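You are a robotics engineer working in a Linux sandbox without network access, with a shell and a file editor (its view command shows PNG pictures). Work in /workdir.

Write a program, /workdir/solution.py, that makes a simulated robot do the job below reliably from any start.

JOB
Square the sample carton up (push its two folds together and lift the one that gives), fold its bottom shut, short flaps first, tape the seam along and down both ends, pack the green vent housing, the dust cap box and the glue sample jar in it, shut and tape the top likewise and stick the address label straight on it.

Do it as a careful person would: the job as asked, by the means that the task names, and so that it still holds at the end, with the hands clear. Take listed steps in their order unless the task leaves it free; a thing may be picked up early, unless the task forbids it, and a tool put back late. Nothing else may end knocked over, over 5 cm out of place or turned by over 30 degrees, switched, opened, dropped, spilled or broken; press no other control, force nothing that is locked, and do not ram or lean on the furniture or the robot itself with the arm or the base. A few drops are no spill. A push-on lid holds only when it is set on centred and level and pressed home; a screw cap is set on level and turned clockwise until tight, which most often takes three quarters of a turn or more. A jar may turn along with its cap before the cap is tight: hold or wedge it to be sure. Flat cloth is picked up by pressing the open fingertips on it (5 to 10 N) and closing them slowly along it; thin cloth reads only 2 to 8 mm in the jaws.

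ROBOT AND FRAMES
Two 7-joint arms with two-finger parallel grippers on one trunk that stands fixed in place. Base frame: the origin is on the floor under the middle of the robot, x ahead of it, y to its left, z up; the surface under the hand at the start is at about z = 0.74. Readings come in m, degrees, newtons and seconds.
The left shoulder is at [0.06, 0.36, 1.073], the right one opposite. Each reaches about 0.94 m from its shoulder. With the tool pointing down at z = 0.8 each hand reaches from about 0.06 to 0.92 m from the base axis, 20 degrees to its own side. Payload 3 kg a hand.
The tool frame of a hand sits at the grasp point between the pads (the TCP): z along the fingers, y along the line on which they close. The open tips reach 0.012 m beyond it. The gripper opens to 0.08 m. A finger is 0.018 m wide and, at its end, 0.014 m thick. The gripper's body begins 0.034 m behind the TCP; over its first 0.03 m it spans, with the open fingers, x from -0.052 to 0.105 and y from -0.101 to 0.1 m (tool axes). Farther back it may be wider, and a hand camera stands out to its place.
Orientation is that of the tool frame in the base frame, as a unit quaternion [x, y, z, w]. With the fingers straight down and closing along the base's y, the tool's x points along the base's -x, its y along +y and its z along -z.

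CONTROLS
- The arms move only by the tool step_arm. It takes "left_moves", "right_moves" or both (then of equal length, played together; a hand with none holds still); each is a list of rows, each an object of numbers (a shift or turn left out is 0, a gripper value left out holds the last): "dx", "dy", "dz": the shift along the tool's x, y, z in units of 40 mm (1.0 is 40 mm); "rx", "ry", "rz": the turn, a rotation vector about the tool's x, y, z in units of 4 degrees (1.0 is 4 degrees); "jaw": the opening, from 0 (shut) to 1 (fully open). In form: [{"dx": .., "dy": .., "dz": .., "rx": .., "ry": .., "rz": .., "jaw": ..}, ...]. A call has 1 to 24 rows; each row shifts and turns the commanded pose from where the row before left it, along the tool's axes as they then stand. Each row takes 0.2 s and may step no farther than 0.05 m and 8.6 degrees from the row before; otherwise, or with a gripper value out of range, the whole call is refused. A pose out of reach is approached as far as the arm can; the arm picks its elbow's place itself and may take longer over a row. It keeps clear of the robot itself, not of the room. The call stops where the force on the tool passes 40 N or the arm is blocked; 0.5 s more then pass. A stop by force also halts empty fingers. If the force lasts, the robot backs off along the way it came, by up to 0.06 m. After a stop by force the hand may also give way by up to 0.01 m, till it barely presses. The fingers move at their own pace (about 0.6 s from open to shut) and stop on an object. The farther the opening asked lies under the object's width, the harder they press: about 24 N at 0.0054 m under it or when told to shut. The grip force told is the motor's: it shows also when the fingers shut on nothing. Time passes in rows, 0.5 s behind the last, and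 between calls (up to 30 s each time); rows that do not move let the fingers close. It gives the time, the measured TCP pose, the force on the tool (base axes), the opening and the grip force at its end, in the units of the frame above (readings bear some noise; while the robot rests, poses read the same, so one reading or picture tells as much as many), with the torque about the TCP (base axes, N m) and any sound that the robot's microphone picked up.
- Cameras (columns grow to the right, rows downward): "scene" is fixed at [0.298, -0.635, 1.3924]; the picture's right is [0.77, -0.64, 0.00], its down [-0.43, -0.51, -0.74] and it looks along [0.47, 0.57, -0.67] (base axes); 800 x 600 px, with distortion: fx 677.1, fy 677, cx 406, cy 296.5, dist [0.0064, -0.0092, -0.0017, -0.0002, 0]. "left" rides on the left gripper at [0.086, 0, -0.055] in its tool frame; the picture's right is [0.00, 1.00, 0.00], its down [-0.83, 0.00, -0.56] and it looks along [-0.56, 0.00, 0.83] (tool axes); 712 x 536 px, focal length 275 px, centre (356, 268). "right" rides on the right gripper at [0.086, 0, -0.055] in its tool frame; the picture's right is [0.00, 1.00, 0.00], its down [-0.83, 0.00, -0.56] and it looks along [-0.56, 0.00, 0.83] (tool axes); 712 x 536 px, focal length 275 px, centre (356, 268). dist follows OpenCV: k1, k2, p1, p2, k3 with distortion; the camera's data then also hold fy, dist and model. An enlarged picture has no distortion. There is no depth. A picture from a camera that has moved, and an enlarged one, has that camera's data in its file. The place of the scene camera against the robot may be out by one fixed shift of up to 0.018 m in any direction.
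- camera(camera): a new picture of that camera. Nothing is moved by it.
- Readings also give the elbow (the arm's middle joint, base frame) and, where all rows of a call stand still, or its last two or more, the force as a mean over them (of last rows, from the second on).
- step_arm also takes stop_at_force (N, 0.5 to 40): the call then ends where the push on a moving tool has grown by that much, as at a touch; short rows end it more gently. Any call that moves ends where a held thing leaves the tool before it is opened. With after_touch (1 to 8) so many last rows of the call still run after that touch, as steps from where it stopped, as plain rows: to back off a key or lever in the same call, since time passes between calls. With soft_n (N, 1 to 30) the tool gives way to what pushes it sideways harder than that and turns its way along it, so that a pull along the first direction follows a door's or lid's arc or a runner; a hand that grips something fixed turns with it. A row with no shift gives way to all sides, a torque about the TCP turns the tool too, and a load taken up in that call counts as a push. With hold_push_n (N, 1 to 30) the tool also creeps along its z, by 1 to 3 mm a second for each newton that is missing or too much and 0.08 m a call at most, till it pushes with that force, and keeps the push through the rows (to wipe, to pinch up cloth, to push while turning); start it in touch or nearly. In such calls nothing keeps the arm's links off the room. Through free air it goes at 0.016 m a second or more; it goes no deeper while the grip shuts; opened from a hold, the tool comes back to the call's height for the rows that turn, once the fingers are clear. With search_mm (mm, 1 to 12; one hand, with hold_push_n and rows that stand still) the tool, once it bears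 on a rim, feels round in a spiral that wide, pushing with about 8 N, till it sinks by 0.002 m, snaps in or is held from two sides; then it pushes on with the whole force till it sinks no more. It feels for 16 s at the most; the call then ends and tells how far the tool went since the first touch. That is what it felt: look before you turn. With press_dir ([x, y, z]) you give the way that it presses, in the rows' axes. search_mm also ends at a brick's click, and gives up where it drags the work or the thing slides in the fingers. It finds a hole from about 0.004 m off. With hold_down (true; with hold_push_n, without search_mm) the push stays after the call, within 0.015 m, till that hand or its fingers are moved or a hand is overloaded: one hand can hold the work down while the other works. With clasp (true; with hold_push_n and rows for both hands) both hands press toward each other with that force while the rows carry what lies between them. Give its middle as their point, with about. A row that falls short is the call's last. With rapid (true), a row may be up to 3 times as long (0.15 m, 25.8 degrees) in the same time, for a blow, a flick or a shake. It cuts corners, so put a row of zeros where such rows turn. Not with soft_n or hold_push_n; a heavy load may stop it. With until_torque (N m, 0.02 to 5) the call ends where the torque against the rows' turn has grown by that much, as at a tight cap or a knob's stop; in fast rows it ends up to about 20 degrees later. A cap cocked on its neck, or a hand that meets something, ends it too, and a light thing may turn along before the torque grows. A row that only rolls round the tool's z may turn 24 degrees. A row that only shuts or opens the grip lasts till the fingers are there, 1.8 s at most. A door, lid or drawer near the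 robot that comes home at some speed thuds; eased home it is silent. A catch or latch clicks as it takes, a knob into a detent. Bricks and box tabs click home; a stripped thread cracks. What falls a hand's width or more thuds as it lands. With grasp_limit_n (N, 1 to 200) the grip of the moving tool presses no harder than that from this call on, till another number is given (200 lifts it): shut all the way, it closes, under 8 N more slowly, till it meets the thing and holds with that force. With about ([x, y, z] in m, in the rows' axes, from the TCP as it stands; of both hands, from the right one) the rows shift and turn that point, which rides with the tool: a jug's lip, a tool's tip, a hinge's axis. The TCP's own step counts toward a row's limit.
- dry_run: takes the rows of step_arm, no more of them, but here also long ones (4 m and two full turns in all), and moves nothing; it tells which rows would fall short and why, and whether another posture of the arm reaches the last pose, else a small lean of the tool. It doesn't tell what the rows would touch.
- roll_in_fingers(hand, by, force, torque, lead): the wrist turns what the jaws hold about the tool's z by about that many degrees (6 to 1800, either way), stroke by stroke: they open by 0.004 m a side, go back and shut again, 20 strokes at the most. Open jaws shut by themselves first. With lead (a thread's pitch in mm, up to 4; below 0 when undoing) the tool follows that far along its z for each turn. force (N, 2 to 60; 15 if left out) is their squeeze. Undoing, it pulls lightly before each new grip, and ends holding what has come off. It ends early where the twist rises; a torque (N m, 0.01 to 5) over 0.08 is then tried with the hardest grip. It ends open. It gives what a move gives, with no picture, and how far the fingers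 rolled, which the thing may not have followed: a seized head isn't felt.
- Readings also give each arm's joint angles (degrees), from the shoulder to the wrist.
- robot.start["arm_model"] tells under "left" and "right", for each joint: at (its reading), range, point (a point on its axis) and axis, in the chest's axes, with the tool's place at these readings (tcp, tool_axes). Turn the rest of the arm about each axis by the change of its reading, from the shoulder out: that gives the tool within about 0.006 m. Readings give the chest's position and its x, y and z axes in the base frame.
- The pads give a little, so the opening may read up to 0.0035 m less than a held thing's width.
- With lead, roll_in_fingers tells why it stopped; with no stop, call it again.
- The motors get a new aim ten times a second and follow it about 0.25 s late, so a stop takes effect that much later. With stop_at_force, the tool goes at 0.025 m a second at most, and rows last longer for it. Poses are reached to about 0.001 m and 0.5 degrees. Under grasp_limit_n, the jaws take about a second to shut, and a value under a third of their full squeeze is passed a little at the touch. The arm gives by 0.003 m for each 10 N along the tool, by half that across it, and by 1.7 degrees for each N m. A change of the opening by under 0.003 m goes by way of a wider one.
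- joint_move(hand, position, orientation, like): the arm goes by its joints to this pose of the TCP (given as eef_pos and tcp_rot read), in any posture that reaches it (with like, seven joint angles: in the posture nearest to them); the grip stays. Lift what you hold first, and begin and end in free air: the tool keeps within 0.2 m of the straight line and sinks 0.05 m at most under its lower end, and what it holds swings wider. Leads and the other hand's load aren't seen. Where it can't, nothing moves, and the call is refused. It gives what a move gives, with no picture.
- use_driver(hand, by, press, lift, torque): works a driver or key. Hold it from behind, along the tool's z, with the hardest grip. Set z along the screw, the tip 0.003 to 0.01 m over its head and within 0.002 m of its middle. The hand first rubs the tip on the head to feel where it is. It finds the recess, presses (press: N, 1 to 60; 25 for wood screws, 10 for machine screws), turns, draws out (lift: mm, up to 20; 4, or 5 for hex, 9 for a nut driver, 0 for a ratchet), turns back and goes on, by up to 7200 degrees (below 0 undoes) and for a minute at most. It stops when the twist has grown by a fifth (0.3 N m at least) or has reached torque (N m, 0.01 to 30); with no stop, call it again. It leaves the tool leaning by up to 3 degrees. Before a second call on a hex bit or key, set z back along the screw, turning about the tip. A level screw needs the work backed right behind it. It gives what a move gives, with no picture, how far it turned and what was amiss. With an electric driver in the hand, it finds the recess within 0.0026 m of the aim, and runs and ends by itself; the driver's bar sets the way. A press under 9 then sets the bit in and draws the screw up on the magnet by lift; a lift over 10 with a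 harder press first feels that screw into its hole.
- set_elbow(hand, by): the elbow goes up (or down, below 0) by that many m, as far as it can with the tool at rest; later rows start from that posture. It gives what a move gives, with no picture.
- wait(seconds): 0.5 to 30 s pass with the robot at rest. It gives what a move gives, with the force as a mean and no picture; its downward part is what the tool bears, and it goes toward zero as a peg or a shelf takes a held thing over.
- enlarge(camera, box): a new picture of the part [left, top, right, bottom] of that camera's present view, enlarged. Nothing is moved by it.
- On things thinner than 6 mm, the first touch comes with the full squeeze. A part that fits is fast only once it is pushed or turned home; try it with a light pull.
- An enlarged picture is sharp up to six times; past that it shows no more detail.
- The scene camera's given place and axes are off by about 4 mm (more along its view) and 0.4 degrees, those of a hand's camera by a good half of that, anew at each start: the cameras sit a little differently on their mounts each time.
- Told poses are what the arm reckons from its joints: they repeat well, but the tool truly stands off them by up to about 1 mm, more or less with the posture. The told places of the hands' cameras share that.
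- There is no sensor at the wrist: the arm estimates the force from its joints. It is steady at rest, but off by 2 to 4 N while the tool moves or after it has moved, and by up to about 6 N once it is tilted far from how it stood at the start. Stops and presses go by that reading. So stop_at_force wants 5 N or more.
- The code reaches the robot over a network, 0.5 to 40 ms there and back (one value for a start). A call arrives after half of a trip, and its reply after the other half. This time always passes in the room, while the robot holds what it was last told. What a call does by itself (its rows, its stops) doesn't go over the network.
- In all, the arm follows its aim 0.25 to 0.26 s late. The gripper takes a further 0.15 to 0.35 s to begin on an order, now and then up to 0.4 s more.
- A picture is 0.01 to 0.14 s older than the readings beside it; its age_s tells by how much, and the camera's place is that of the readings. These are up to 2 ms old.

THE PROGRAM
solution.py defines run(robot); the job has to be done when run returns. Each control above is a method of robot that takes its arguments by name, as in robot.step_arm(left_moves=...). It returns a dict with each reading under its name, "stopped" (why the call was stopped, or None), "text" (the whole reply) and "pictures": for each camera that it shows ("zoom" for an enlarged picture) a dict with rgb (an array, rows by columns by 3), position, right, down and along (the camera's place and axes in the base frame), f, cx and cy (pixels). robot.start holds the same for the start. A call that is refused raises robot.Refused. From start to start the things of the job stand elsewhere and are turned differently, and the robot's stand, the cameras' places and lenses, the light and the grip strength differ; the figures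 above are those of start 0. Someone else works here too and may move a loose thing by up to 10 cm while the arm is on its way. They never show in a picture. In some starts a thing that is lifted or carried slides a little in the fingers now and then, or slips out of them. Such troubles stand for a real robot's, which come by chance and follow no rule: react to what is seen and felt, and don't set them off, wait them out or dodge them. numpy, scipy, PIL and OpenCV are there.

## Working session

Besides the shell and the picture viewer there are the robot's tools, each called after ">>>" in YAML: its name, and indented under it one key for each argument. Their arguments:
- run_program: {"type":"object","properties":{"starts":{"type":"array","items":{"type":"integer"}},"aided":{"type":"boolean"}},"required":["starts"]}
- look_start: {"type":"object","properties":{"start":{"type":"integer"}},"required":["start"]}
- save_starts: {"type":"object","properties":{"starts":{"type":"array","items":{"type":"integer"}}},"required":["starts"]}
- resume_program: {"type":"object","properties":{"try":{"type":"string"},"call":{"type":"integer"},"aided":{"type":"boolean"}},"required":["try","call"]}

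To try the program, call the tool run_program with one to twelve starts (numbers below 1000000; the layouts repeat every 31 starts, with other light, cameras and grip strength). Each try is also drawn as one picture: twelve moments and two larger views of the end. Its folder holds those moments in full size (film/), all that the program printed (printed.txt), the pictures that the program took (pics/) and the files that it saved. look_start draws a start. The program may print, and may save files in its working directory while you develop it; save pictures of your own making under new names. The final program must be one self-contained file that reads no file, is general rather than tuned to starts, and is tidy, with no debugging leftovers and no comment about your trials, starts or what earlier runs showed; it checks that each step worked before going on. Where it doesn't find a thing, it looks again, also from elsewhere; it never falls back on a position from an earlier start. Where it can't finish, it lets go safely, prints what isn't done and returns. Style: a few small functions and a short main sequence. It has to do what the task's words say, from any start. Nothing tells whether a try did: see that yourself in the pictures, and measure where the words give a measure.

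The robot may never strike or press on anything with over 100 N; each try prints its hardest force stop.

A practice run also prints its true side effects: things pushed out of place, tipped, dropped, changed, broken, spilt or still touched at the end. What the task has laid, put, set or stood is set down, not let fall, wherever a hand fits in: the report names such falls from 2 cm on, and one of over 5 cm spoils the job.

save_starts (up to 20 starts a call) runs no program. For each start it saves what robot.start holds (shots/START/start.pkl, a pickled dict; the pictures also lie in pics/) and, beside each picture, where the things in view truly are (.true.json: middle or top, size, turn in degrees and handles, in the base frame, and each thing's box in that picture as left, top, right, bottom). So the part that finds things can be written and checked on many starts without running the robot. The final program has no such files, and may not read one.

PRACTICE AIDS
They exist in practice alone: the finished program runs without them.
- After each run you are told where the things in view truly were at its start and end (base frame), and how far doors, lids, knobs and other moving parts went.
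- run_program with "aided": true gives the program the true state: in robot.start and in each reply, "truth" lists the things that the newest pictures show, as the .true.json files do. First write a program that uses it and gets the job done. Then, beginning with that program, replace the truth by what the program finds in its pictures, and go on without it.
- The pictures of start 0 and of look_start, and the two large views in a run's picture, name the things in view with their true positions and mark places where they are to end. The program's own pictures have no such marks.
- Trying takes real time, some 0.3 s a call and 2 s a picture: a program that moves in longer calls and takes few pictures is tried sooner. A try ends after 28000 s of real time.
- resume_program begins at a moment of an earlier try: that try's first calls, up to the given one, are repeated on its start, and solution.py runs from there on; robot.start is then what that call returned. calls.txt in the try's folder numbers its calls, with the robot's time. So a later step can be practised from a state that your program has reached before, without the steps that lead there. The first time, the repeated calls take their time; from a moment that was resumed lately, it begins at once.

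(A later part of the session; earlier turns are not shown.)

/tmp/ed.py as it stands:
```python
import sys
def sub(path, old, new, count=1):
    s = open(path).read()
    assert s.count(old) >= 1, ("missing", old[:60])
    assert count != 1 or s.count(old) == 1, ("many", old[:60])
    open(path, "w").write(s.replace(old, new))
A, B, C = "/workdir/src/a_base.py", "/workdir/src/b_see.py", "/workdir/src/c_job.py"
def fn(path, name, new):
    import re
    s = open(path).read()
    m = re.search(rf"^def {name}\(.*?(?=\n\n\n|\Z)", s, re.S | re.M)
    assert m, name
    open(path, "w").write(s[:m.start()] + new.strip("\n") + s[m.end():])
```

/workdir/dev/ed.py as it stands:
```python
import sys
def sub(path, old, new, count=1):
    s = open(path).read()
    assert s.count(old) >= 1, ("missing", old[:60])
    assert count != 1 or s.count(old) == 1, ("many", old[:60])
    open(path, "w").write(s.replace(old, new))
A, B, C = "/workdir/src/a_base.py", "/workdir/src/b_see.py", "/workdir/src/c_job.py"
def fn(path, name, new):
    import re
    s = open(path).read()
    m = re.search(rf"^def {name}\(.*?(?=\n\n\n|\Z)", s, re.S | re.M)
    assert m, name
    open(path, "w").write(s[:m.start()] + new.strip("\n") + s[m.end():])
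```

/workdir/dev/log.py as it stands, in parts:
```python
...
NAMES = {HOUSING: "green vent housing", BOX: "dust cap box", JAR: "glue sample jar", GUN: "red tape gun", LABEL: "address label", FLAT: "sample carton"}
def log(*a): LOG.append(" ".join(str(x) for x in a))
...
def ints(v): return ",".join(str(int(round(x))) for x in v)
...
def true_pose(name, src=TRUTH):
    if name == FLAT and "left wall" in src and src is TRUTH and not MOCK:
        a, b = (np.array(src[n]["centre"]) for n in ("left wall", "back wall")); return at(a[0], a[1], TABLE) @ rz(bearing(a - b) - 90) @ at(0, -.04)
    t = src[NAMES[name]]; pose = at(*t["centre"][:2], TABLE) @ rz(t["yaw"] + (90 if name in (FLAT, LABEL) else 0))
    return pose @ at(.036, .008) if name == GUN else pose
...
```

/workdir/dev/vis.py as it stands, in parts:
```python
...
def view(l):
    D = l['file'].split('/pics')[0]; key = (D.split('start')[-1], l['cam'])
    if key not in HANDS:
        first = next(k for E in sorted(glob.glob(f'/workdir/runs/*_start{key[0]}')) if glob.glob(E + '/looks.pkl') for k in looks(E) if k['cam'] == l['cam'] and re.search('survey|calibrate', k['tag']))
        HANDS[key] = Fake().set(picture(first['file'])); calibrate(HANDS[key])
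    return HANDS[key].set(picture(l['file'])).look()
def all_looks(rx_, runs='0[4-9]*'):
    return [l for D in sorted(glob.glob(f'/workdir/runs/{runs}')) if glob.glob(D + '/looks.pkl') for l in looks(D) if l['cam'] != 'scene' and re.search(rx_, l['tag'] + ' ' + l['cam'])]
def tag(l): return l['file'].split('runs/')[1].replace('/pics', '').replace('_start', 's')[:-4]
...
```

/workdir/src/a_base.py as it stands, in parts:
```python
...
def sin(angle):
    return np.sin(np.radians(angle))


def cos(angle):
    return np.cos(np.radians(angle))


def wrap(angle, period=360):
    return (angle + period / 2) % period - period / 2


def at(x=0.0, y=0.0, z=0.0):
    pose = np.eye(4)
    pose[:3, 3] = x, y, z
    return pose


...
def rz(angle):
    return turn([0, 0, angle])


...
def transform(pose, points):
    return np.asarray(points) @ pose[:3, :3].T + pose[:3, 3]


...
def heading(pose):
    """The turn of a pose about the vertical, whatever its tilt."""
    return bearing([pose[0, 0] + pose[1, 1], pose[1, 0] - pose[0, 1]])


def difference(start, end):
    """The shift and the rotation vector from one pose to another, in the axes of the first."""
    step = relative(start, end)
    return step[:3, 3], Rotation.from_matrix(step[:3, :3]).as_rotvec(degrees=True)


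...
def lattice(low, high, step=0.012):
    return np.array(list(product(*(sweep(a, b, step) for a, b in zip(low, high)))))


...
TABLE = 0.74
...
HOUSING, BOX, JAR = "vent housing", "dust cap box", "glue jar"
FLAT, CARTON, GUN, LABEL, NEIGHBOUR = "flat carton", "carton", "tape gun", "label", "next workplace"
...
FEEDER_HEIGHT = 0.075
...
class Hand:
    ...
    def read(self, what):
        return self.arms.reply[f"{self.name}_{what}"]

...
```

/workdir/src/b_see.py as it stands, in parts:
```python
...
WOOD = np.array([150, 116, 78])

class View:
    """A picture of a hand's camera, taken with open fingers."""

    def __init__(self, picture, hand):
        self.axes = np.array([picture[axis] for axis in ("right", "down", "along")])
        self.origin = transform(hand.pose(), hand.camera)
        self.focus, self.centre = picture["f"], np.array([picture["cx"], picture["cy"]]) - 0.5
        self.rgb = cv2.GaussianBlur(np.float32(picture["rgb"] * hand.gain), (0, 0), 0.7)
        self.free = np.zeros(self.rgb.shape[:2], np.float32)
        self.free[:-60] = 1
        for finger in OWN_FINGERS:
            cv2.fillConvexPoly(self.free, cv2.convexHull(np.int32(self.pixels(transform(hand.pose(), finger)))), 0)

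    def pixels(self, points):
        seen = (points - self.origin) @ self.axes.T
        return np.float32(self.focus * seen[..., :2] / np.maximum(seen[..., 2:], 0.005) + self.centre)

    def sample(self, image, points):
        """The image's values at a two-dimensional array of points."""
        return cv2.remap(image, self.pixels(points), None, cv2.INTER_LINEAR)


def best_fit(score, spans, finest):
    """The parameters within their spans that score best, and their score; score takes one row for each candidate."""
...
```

View /workdir/v/m.jpg

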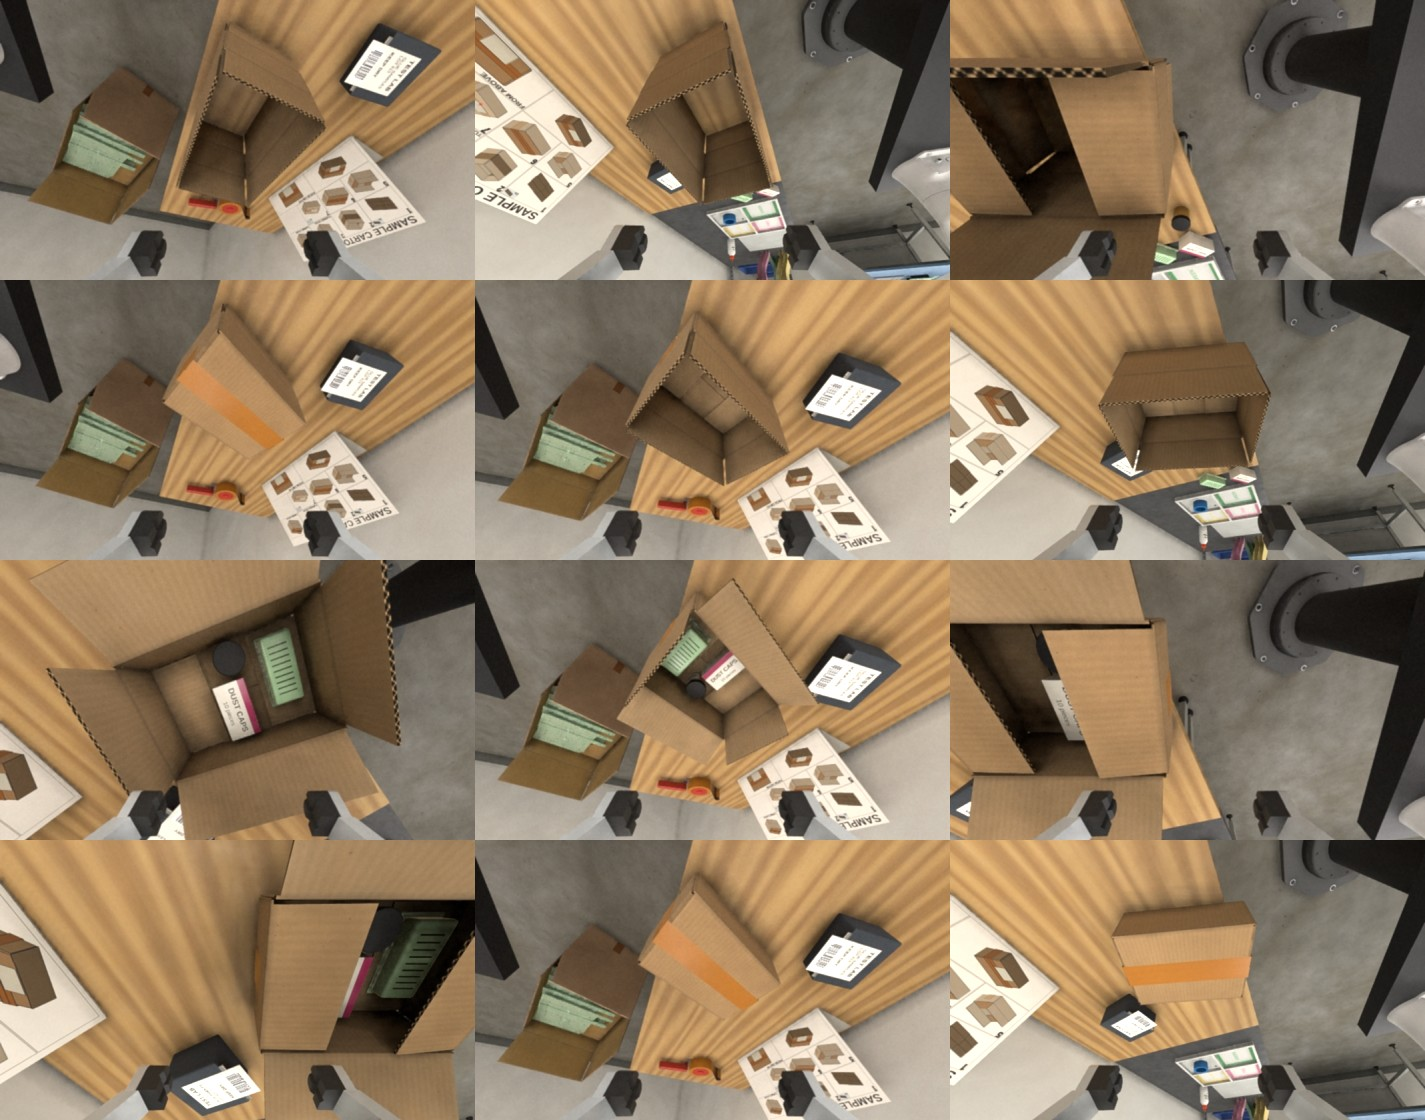

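```bash
cd /workdir && python3 - <<'E'
exec(open('/workdir/dev/ed.py').read())
sub(B,'''    def pixels(self, points):''','''        self.colours = {name: share * self.free for name, share in colours(self.rgb).items()}

    def pixels(self, points):''')
sub(B,'''finger)))), 0)

        self.colours''','''finger)))), 0)
        self.colours''')
sub(B,'''class View:''','''def ramp(values, none, full):
    return np.clip((values - none) / (full - none), 0, 1)


def colours(rgb):
    """How much each pixel is of each colour, from 0 to 1."""
    r, g, b = np.log((rgb + 4) / float(WOOD[1])).transpose(2, 0, 1)
    white = ramp(r - b, 0.45, 0.25) * ramp(g, -0.25, 0.05) * ramp(r - g, -0.1, -0.05)
    magenta = ramp(r - g, 0.35, 0.65) * ramp(b - g, 0.03, 0.18)
    return {"green": ramp(r - g, 0.12, -0.04) * ramp(2 * g - r - b, 0.08, 0.18),
            "white": white, "magenta": magenta,
            "red": ramp(r - g, 0.6, 0.85) * ramp(abs(b - g + 0.15), 0.4, 0.28),
            "black": ramp(g, -0.45, -0.8) * ramp(r - b, 0.55, 0.35),
            "dark": ramp(g, 0.1, -0.25) * ramp(r - b, 0.35, 0.2),
            "brown": ramp(r - b, 0.3, 0.45),
            "card": ramp(abs(b + 0.8 * r - 1.8 * g + 0.15), 0.06, 0.035) * ramp(r - b, 0.3, 0.45),
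            "orange": ramp(r - g, 0.3, 0.38) * ramp(b - g, -0.1, -0.25)}


class View:''')
open(B,'a').write('''def rectangle(length, width, z, x=0.0, y=0.0):
    """Points on its outline and their outward normals."""
    along = np.linspace(-0.42, 0.42, 7)
    marks = [((t, side / 2), (0, side)) for t, side in product(along, (-1, 1))]
    marks += [((side / 2, t), (side, 0)) for t, side in product(along[1:-1], (-1, 1))]
    return np.array([[(x + u * length, y + v * width, z), (*normal, 0)] for (u, v), normal in marks])


def circle(radius, z):
    return np.array([[(radius * cos(a), radius * sin(a), z), (cos(a), sin(a), 0)] for a in range(0, 360, 15)])


# For each thing: the headings to try, and its coloured parts, each with the outlines of its top and perhaps its foot
LOOKS_LIKE = {
    HOUSING: (range(0, 180, 12), [("green", rectangle(0.095, 0.044, 0.028), rectangle(0.11, 0.054, 0.002))]),
    BOX: (range(0, 360, 12), [("magenta", rectangle(0.089, 0.0098, 0.036, y=0.0196)),
                              ("white", rectangle(0.089, 0.039, 0.036, y=-0.005), rectangle(0.089, 0.049, 0.001))]),
    JAR: ([0], [("black", circle(0.0225, 0.044), circle(0.0228, 0.034))]),
    GUN: (range(-90, 91, 6), [("red", circle(0.036, 0.054)),
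                              ("red", rectangle(0.128, 0.022, 0.044, -0.125, -0.0265), rectangle(0.128, 0.022, 0.014, -0.125, -0.0265))]),
    LABEL: (range(-72, 73, 12), [("white", rectangle(0.114, 0.076, FEEDER_HEIGHT))]),
    FLAT: (range(-60, 61, 4), [("card", rectangle(0.26, 0.4, 0.009, y=-0.08))])}


def placed(points, candidates):
    """The points of a thing for each candidate (x, y, heading) of its place."""
    x, y, angle = candidates.T[:, :, None]
    u, v, z = points.T
    return np.stack([x + u * cos(angle) - v * sin(angle), y + u * sin(angle) + v * cos(angle), z + 0 * x], axis=2)


def locate(view, name, level=TABLE):
    """How well (0 to 1) the thing's outlines fit where they fit best, and its pose there."""
    headings, parts = LOOKS_LIKE[name]

    def fit(candidates, band):
        def stands_out(colour, outline):
            inner, outer = (view.sample(view.colours[colour], placed(outline[:, 0] + way * outline[:, 1] + (0, 0, level), candidates))
                            for way in (-band, band))
            return inner * (1 - outer)

        return np.mean([np.max([stands_out(colour, outline) for outline in outlines], 0).mean(1) for colour, *outlines in parts], 0)

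    colour, outline = parts[0][:2]
    spots = lattice((0.5, -0.92, level + outline[0, 0, 2]), (0.98, 0.52, level + outline[0, 0, 2]), 0.016 if name == FLAT else 0.008)
    spots = spots[view.sample(cv2.dilate(view.colours[colour], np.ones((131 if name == BOX else 7,) * 2)), spots[None])[0] > 0.5]
    if not len(spots):
        return 0, None
    candidates = [spots * (1, 1, 0) + (0, 0, angle) for angle in headings]
    scores = np.hstack([fit(some, 0.014 if name == FLAT else 0.006) for some in candidates])
    start = np.vstack(candidates)[scores.argmax()]
    shift, _ = best_fit(lambda shifts: fit(start + shifts, 0.001) + fit(start + shifts, 0.003), (0.012, 0.012, 12), 0.0003)
    x, y, angle = start + shift
    return fit(np.array([(x, y, angle)]), 0.003)[0], at(x, y, level) @ rz(angle)


''')
E
cat > dev/t_loc.py <<'E'
exec(open('/workdir/dev/vis.py').read())
def visible(v,n,T):
    P=np.vstack([o[:,0] for c,*os in LOOKS_LIKE[n][1] for o in os[:1]]); return v.sample(v.free,transform(T,P)[None]).mean()
R={n:[] for n in LOOKS_LIKE}; t0=time.time(); last={}
for l in all_looks(sys.argv[1],sys.argv[2]):
    v=view(l)
    for n in (sys.argv[3].split(',') if len(sys.argv)>3 else LOOKS_LIKE):
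        n=globals().get(n,n); tr=l['truth']
        if n==FLAT and not re.search('survey|drag',l['tag']): continue
        if NAMES[n] in tr and tr[NAMES[n]]['centre'][2]<.82: T=true_pose(n,tr); vis=visible(v,n,T)
        else: T=None; vis=0
        s,p=locate(v,n); e=np.full(3,999.)
        if p is not None and T is not None: d=difference(T,p); e=np.r_[d[0][:2]*1000, 0 if n==JAR else wrap(heading(p)-heading(T),180)]
        R[n].append((vis,s,e,tag(l)))
for n,r in R.items():
    if not r: continue
    ok=lambda x: np.hypot(*x[2][:2])<6 and abs(x[2][2])<4
    g=[x for x in r if x[0]>.97]; E=np.array([x[2] for x in g if ok(x)])
    print(n,'full',len(g),'ok',len(E),'mean',E.mean(0).round(1),'sd',E.std(0).round(1),'max',abs(E).max(0).round(1))
    print('   lowest full',[(round(float(x[1]),2),bool(ok(x)),x[3]) for x in sorted(g,key=lambda x:x[1])[:4]])
    print('   highest wrong',[(round(float(x[1]),2),ints(x[2]),round(float(x[0]),1),x[3]) for x in sorted([x for x in r if not ok(x)],key=lambda x:-x[1])[:4]])
print(time.time()-t0)
E
python3 dev/t_loc.py 'survey|find<' '0[45]7*'
```

```text
vent housing full 41 ok 39 mean [0.6 0.  0.2] sd [2.  1.2 0.5] max [5.3 2.9 1.2]
   lowest full [(0.68, True, '057s51/005_left'), (0.69, False, '047s36/002_left'), (0.72, True, '047s33/002_left'), (0.77, True, '047s38/006_left')]
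   highest wrong [(0.82, '-9,0,0', 1.0, '047s41/006_left'), (0.69, '-7,2,1', 1.0, '047s36/002_left'), (0.66, '578,24,19', 0.0, '057s47/218_left'), (0.65, '-460,164,-7', 0.0, '057s51/019_left')]
dust cap box full 31 ok 30 mean [-0.2  0.2 -0.2] sd [1.5 1.6 0.8] max [3.6 4.8 3.7]
   lowest full [(0.69, True, '047s37/002_left'), (0.73, True, '057s47/002_left'), (0.83, True, '057s47/019_left'), (0.86, True, '047s42/003_right')]
   highest wrong [(0.96, '-2,5,-4', 1.0, '057s47/031_left'), (0.79, '5,5,-1', 0.8, '057s51/051_right'), (0.41, '7,45,0', 0.4, '057s51/003_right'), (0.37, '71,3,6', 0.3, '057s45/011_left')]
glue jar full 47 ok 43 mean [-0.4 -0.1  0. ] sd [2.2 1.7 0. ] max [5.6 4.5 0. ]
   lowest full [(0.72, True, '047s41/003_right'), (0.73, True, '047s40/003_right'), (0.77, True, '047s37/003_right'), (0.82, True, '057s51/003_right')]
   highest wrong [(0.99, '5,-3,0', 1.0, '057s47/006_left'), (0.98, '575,-11,0', 1.0, '047s32/002_left'), (0.95, '-380,420,0', 1.0, '047s35/002_left'), (0.84, '-343,-230,0', 1.0, '047s42/002_left')]
tape gun full 17 ok 17 mean [1.  1.7 0. ] sd [1.2 0.8 0.6] max [3.5 3.3 1. ]
   lowest full [(0.85, True, '047s31/003_right'), (0.86, True, '047s36/003_right'), (0.87, True, '057s47/007_right'), (0.87, True, '047s34/006_right')]
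   highest wrong [(0.91, '999,999,999', 0.0, '057s51/051_right'), (0.87, '999,999,999', 0.0, '057s51/044_right'), (0.86, '999,999,999', 0.0, '047s40/003_right'), (0.86, '999,999,999', 0.0, '057s45/003_right')]
label full 40 ok 37 mean [-0.6 -0.6  0. ] sd [1.6 1.8 0.6] max [3.7 3.8 1.5]
   lowest full [(0.54, True, '047s41/003_right'), (0.55, False, '047s37/003_right'), (0.55, True, '047s35/003_right'), (0.59, True, '047s34/002_left')]
   highest wrong [(0.72, '10,2,0', 1.0, '057s45/023_right'), (0.68, '11,4,0', 1.0, '057s45/030_right'), (0.57, '-144,393,1', 0.0, '057s51/019_left'), (0.55, '-80,-373,-23', 0.6, '057s45/003_right')]
flat carton full 22 ok 15 mean [ 0.5 -2.3  0.4] sd [1.8 1.6 1.6] max [4.3 4.4 3.8]
   lowest full [(0.32, False, '047s31/003_right'), (0.32, True, '047s42/003_right'), (0.32, False, '047s35/003_right'), (0.34, False, '047s41/003_right')]
   highest wrong [(0.44, '0,-6,2', 1.0, '057s47/047_right'), (0.44, '12,-152,90', 0.5, '057s51/006_right'), (0.43, '95,153,-28', 0.5, '047s32/002_left'), (0.43, '71,109,-36', 0.6, '047s35/002_left')]
33.00763726234436
```

```bash
cd /workdir && ls && wc -l src/*.py dev/*.py && cat src/a_base.py
```

```text
__pycache__
bak
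dev
lg
mk
mo
mo2
pics
pr
rs
runs
shots
solution.py
src
start0
tl
v
   270 src/a_base.py
   133 src/b_see.py
   626 src/c_job.py
    41 dev/aid.py
    45 dev/col.py
    17 dev/collect.py
     6 dev/e1.py
    24 dev/e2.py
     6 dev/e3.py
    13 dev/ed.py
   122 dev/fo.py
     8 dev/guns.py
    44 dev/kin.py
    24 dev/lab.py
    24 dev/label_ok.py
    12 dev/lay.py
   117 dev/lib.py
    57 dev/lib0.py
    71 dev/log.py
    29 dev/mock.py
    84 dev/mock2.py
    16 dev/mont.py
    28 dev/off.py
    14 dev/pics.py
    49 dev/plan.py
    63 dev/sq.py
    22 dev/t_loc.py
     7 dev/tail.py
    39 dev/vis.py
     7 dev/x1.py
  2018 total
"""Sets the sample carton up, packs it, tapes it and labels it.

Poses are 4x4 matrices in the base frame; lengths are in metres and angles in degrees.
A thing's pose lies on the table under its middle.
"""
from itertools import product

import cv2
import numpy as np
from scipy import ndimage
from scipy.spatial.transform import Rotation


# Geometry

def sin(angle):
    return np.sin(np.radians(angle))


def cos(angle):
    return np.cos(np.radians(angle))


def wrap(angle, period=360):
    return (angle + period / 2) % period - period / 2


def at(x=0.0, y=0.0, z=0.0):
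    pose = np.eye(4)
    pose[:3, 3] = x, y, z
    return pose


def turn(vector):
    pose = np.eye(4)
    pose[:3, :3] = cv2.Rodrigues(np.radians(vector))[0]
    return pose


def rx(angle):
    return turn([angle, 0, 0])


def ry(angle):
    return turn([0, angle, 0])


def rz(angle):
    return turn([0, 0, angle])


def relative(origin, pose):
    return np.linalg.inv(origin) @ pose


def transform(pose, points):
    return np.asarray(points) @ pose[:3, :3].T + pose[:3, 3]


def bearing(vector):
    return np.degrees(np.arctan2(vector[1], vector[0]))


def heading(pose):
    """The turn of a pose about the vertical, whatever its tilt."""
    return bearing([pose[0, 0] + pose[1, 1], pose[1, 0] - pose[0, 1]])


def difference(start, end):
    """The shift and the rotation vector from one pose to another, in the axes of the first."""
    step = relative(start, end)
    return step[:3, 3], Rotation.from_matrix(step[:3, :3]).as_rotvec(degrees=True)


def near(one, other, distance, angle):
    shift, spin = difference(one, other)
    return np.linalg.norm(shift) <= distance and np.linalg.norm(spin) <= angle


def blend(start, end, part):
    shift, spin = difference(start, end)
    return start @ at(*shift * part) @ turn(spin * part)


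def sweep(first, last, step=5):
    return np.linspace(first, last, int(np.ceil(abs(last - first) / step)) + 1)


def lattice(low, high, step=0.012):
    return np.array(list(product(*(sweep(a, b, step) for a, b in zip(low, high)))))


def clearance(points, boxes):
    """The least distance from the points to boxes given as (pose, size); below zero inside one."""
    least = 1.0
    for pose, size in boxes:
        beyond = abs(transform(np.linalg.inv(pose), points)) - np.multiply(size, (0.5, 0.5, 1))
        least = min(least, (np.linalg.norm(np.maximum(beyond, 0), axis=1) + np.minimum(beyond.max(1), 0)).min())
    return least


# The robot, the bench and the things of the job

TABLE = 0.74
DOWN = ry(180)
TIP = 0.012
OPEN = 0.08
CAMERA = (0.086, 0.0, -0.055)
ABOVE_ALL = TABLE + 0.30

HALF_LENGTH, HALF_WIDTH, WALL, FLAP = 0.12, 0.08, 0.10, 0.08
RIM_INVERTED, RIM_UPRIGHT = 0.178, 0.099
LONG_CREASE, LID = 0.004, 0.006
TAIL = 0.042
WORK = at(0.645, -0.16, TABLE) @ rz(70)

HOUSING, BOX, JAR = "vent housing", "dust cap box", "glue jar"
FLAT, CARTON, GUN, LABEL, NEIGHBOUR = "flat carton", "carton", "tape gun", "label", "next workplace"
GOODS = {HOUSING: (0.11, 0.054, 0.03), BOX: (0.09, 0.05, 0.036), JAR: (0.047, 0.047, 0.045)}
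GRIP_POINT = {HOUSING: (0, 0, 0.026), BOX: (-0.033, 0, 0.031), JAR: (0, 0, 0.042)}
GUN_LEAN = 11
GUN_GRIP = at(-0.076, -0.025, 0.031) @ ry(-GUN_LEAN) @ DOWN
FEEDER_HEIGHT = 0.075


class Failed(Exception):
    """A step did not have the result that it should have."""


def require(condition, complaint):
    if not condition:
        raise Failed(complaint)


# Moving

class Hand:
    """One arm; side is 1 for the left and -1 for the right."""

    def __init__(self, arms, name, side):
        self.arms, self.name, self.side = arms, name, side
        self.shoulder = np.array([0.06, 0.36 * side, 1.073])
        self.aim, self.camera, self.gain = self.pose(), CAMERA, 1.0

    def read(self, what):
        return self.arms.reply[f"{self.name}_{what}"]

    def pose(self):
        return at(*self.read("eef_pos")) @ turn(Rotation.from_quat(self.read("tcp_rot")).as_rotvec(degrees=True))

    def lag(self):
        """How far something holds the hand off its aim."""
        return self.pose()[:3, 3] - self.aim[:3, 3]

    def winding(self, pose):
        """How far the wrist is turned from the middle of its range at this pose."""
        return wrap(heading(pose @ DOWN) - bearing(pose[:3, 3] - self.shoulder) + 45 * self.side)

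    def reach_to_spare(self, pose):
        x, y, z = transform(np.linalg.inv(pose), self.shoulder)
        return 0.712 - np.hypot(np.hypot(x, y) - 0.088, z + 0.207)

    def within_reach(self, pose):
        """The pose, drawn toward the shoulder if the arm would be stretched there."""
        while self.reach_to_spare(pose) < 0.01:
            pose = at(*(self.shoulder - pose[:3, 3])[:2] / 150) @ pose
        return pose

    def route(self, goal, height):
        """Up, across and down, with the wrist turning the way that its range allows."""
        start, end = (at(z=max(0, height - pose[2, 3])) @ pose for pose in (self.aim, goal))
        first, last = self.winding(start), self.winding(end)
        middle = blend(start, end, 0.5)
        if abs(last - first) > 120:
            middle = at(*middle[:3, 3]) @ rz(heading(start @ DOWN) + (last - first) / 2) @ DOWN
        return [*map(self.within_reach, (start, middle, end)), goal]

    def move(self, *poses, **options):
        return self.arms.play({self: poses}, **options)

    def travel(self, goal, height=ABOVE_ALL, **options):
        self.move(*self.route(goal, height), **options)
        self.settle()

    def settle(self):
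        """In free air: counts the next move from where the hand really is."""
        self.aim = self.pose()

    def grip(self, width):
        self.move(self.aim, jaw=width)
        return self.read("opening")

    def park(self):
        self.travel(at(0.52, 0.54 * self.side - 0.02, 1.06) @ rz(-45 * self.side) @ DOWN)

    def rows(self, poses, jaw):
        rows = []
        for pose in poses:
            shift, spin = difference(self.aim, pose)
            row = dict(zip(("dx", "dy", "dz", "rx", "ry", "rz"), np.r_[shift / 0.04, spin / 4].round(6).tolist()))
            rows.append(row if jaw is None else {**row, "jaw": min(1.0, float(jaw) / OPEN)})
            self.aim = pose
        return rows

    def look(self):
        return View(self.arms.robot.camera(camera=self.name)["pictures"][self.name], self)


class Arms:
    """Both arms, with the robot's latest reply and the sounds that it has heard."""

    def __init__(self, robot):
        self.robot, self.reply, self.heard = robot, robot.start, ""
        self.hands = self.left, self.right = Hand(self, "left", 1), Hand(self, "right", -1)

    def other(self, hand):
        return self.right if hand is self.left else self.left

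    def play(self, paths, jaw=None, step=0.045, hold=0, **options):
        """Takes the hands through their poses together; tells whether a touch ended the move."""
        current, track = [hand.aim for hand in paths], []
        for goals in zip(*paths.values()):
            gaps = [difference(a, b) for a, b in zip(current, goals)]
            count = int(max(max(np.linalg.norm(s) / step, np.linalg.norm(r) / 8) for s, r in gaps) + 0.999)
            track += [[blend(a, b, (i + 1) / count) for a, b in zip(current, goals)] for i in range(count)]
            current = goals
        track += [current] * max(hold, not track)
        for i in range(0, len(track), 24):
            moves = {f"{hand.name}_moves": hand.rows(poses, jaw) for hand, poses in zip(paths, zip(*track[i:i + 24]))}
            self.reply = self.robot.step_arm(**moves, **options)
            text, stopped = self.reply["text"], self.reply["stopped"]
            self.heard += "".join(line for line in text.splitlines() if line.startswith("heard"))
            if stopped or "out of reach" in text:
                for hand in paths:
                    hand.settle()
                require(stopped and "as was asked" in stopped, stopped or "a pose is out of reach")
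                return True
        return False

    def both(self, pose_of, *stations, **options):
        """Moves both hands through pose_of(side, *station) for each station."""
        return self.play({hand: [pose_of(hand.side, *s) for s in stations] for hand in self.hands}, **options)

    def travel(self, pose_of, station, height=ABOVE_ALL, **options):
        """Takes both hands to a station; they keep apart while they turn."""
        left, right = (hand.route(pose_of(hand.side, *station), height) for hand in self.hands)

        def apart(route, other):
            gaps = [a[:2, 3] - b[:2, 3] for a, b in zip(route[:3], other)]
            wide = [at(*gap * max(0, 0.155 / np.linalg.norm(gap) - 0.5)) @ pose for gap, pose in zip(gaps, route)]
            return route[:1] + wide + route[2:]

        self.play({self.left: apart(left, right), self.right: apart(right, left)}, **options)
        for hand in self.hands:
            hand.settle()

    def wait(self, seconds):
        self.reply = self.robot.wait(seconds=seconds)


def abreast(side, tilt, edge=0.009):
    """Both fingertips side by side along x, one of their edges at the origin; the hand leans toward side * y."""
    return rx(-side * tilt) @ rz(-side * 90) @ DOWN @ at(edge, 0, -TIP)


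def viewpoint(target, towards, distance, slant=20):
    """The hand pose whose camera sees the target from a distance, slant degrees off the vertical."""
    return at(*target) @ rz(towards) @ ry(-slant) @ at(z=distance) @ ry(20) @ DOWN @ at(*np.negative(CAMERA))
```

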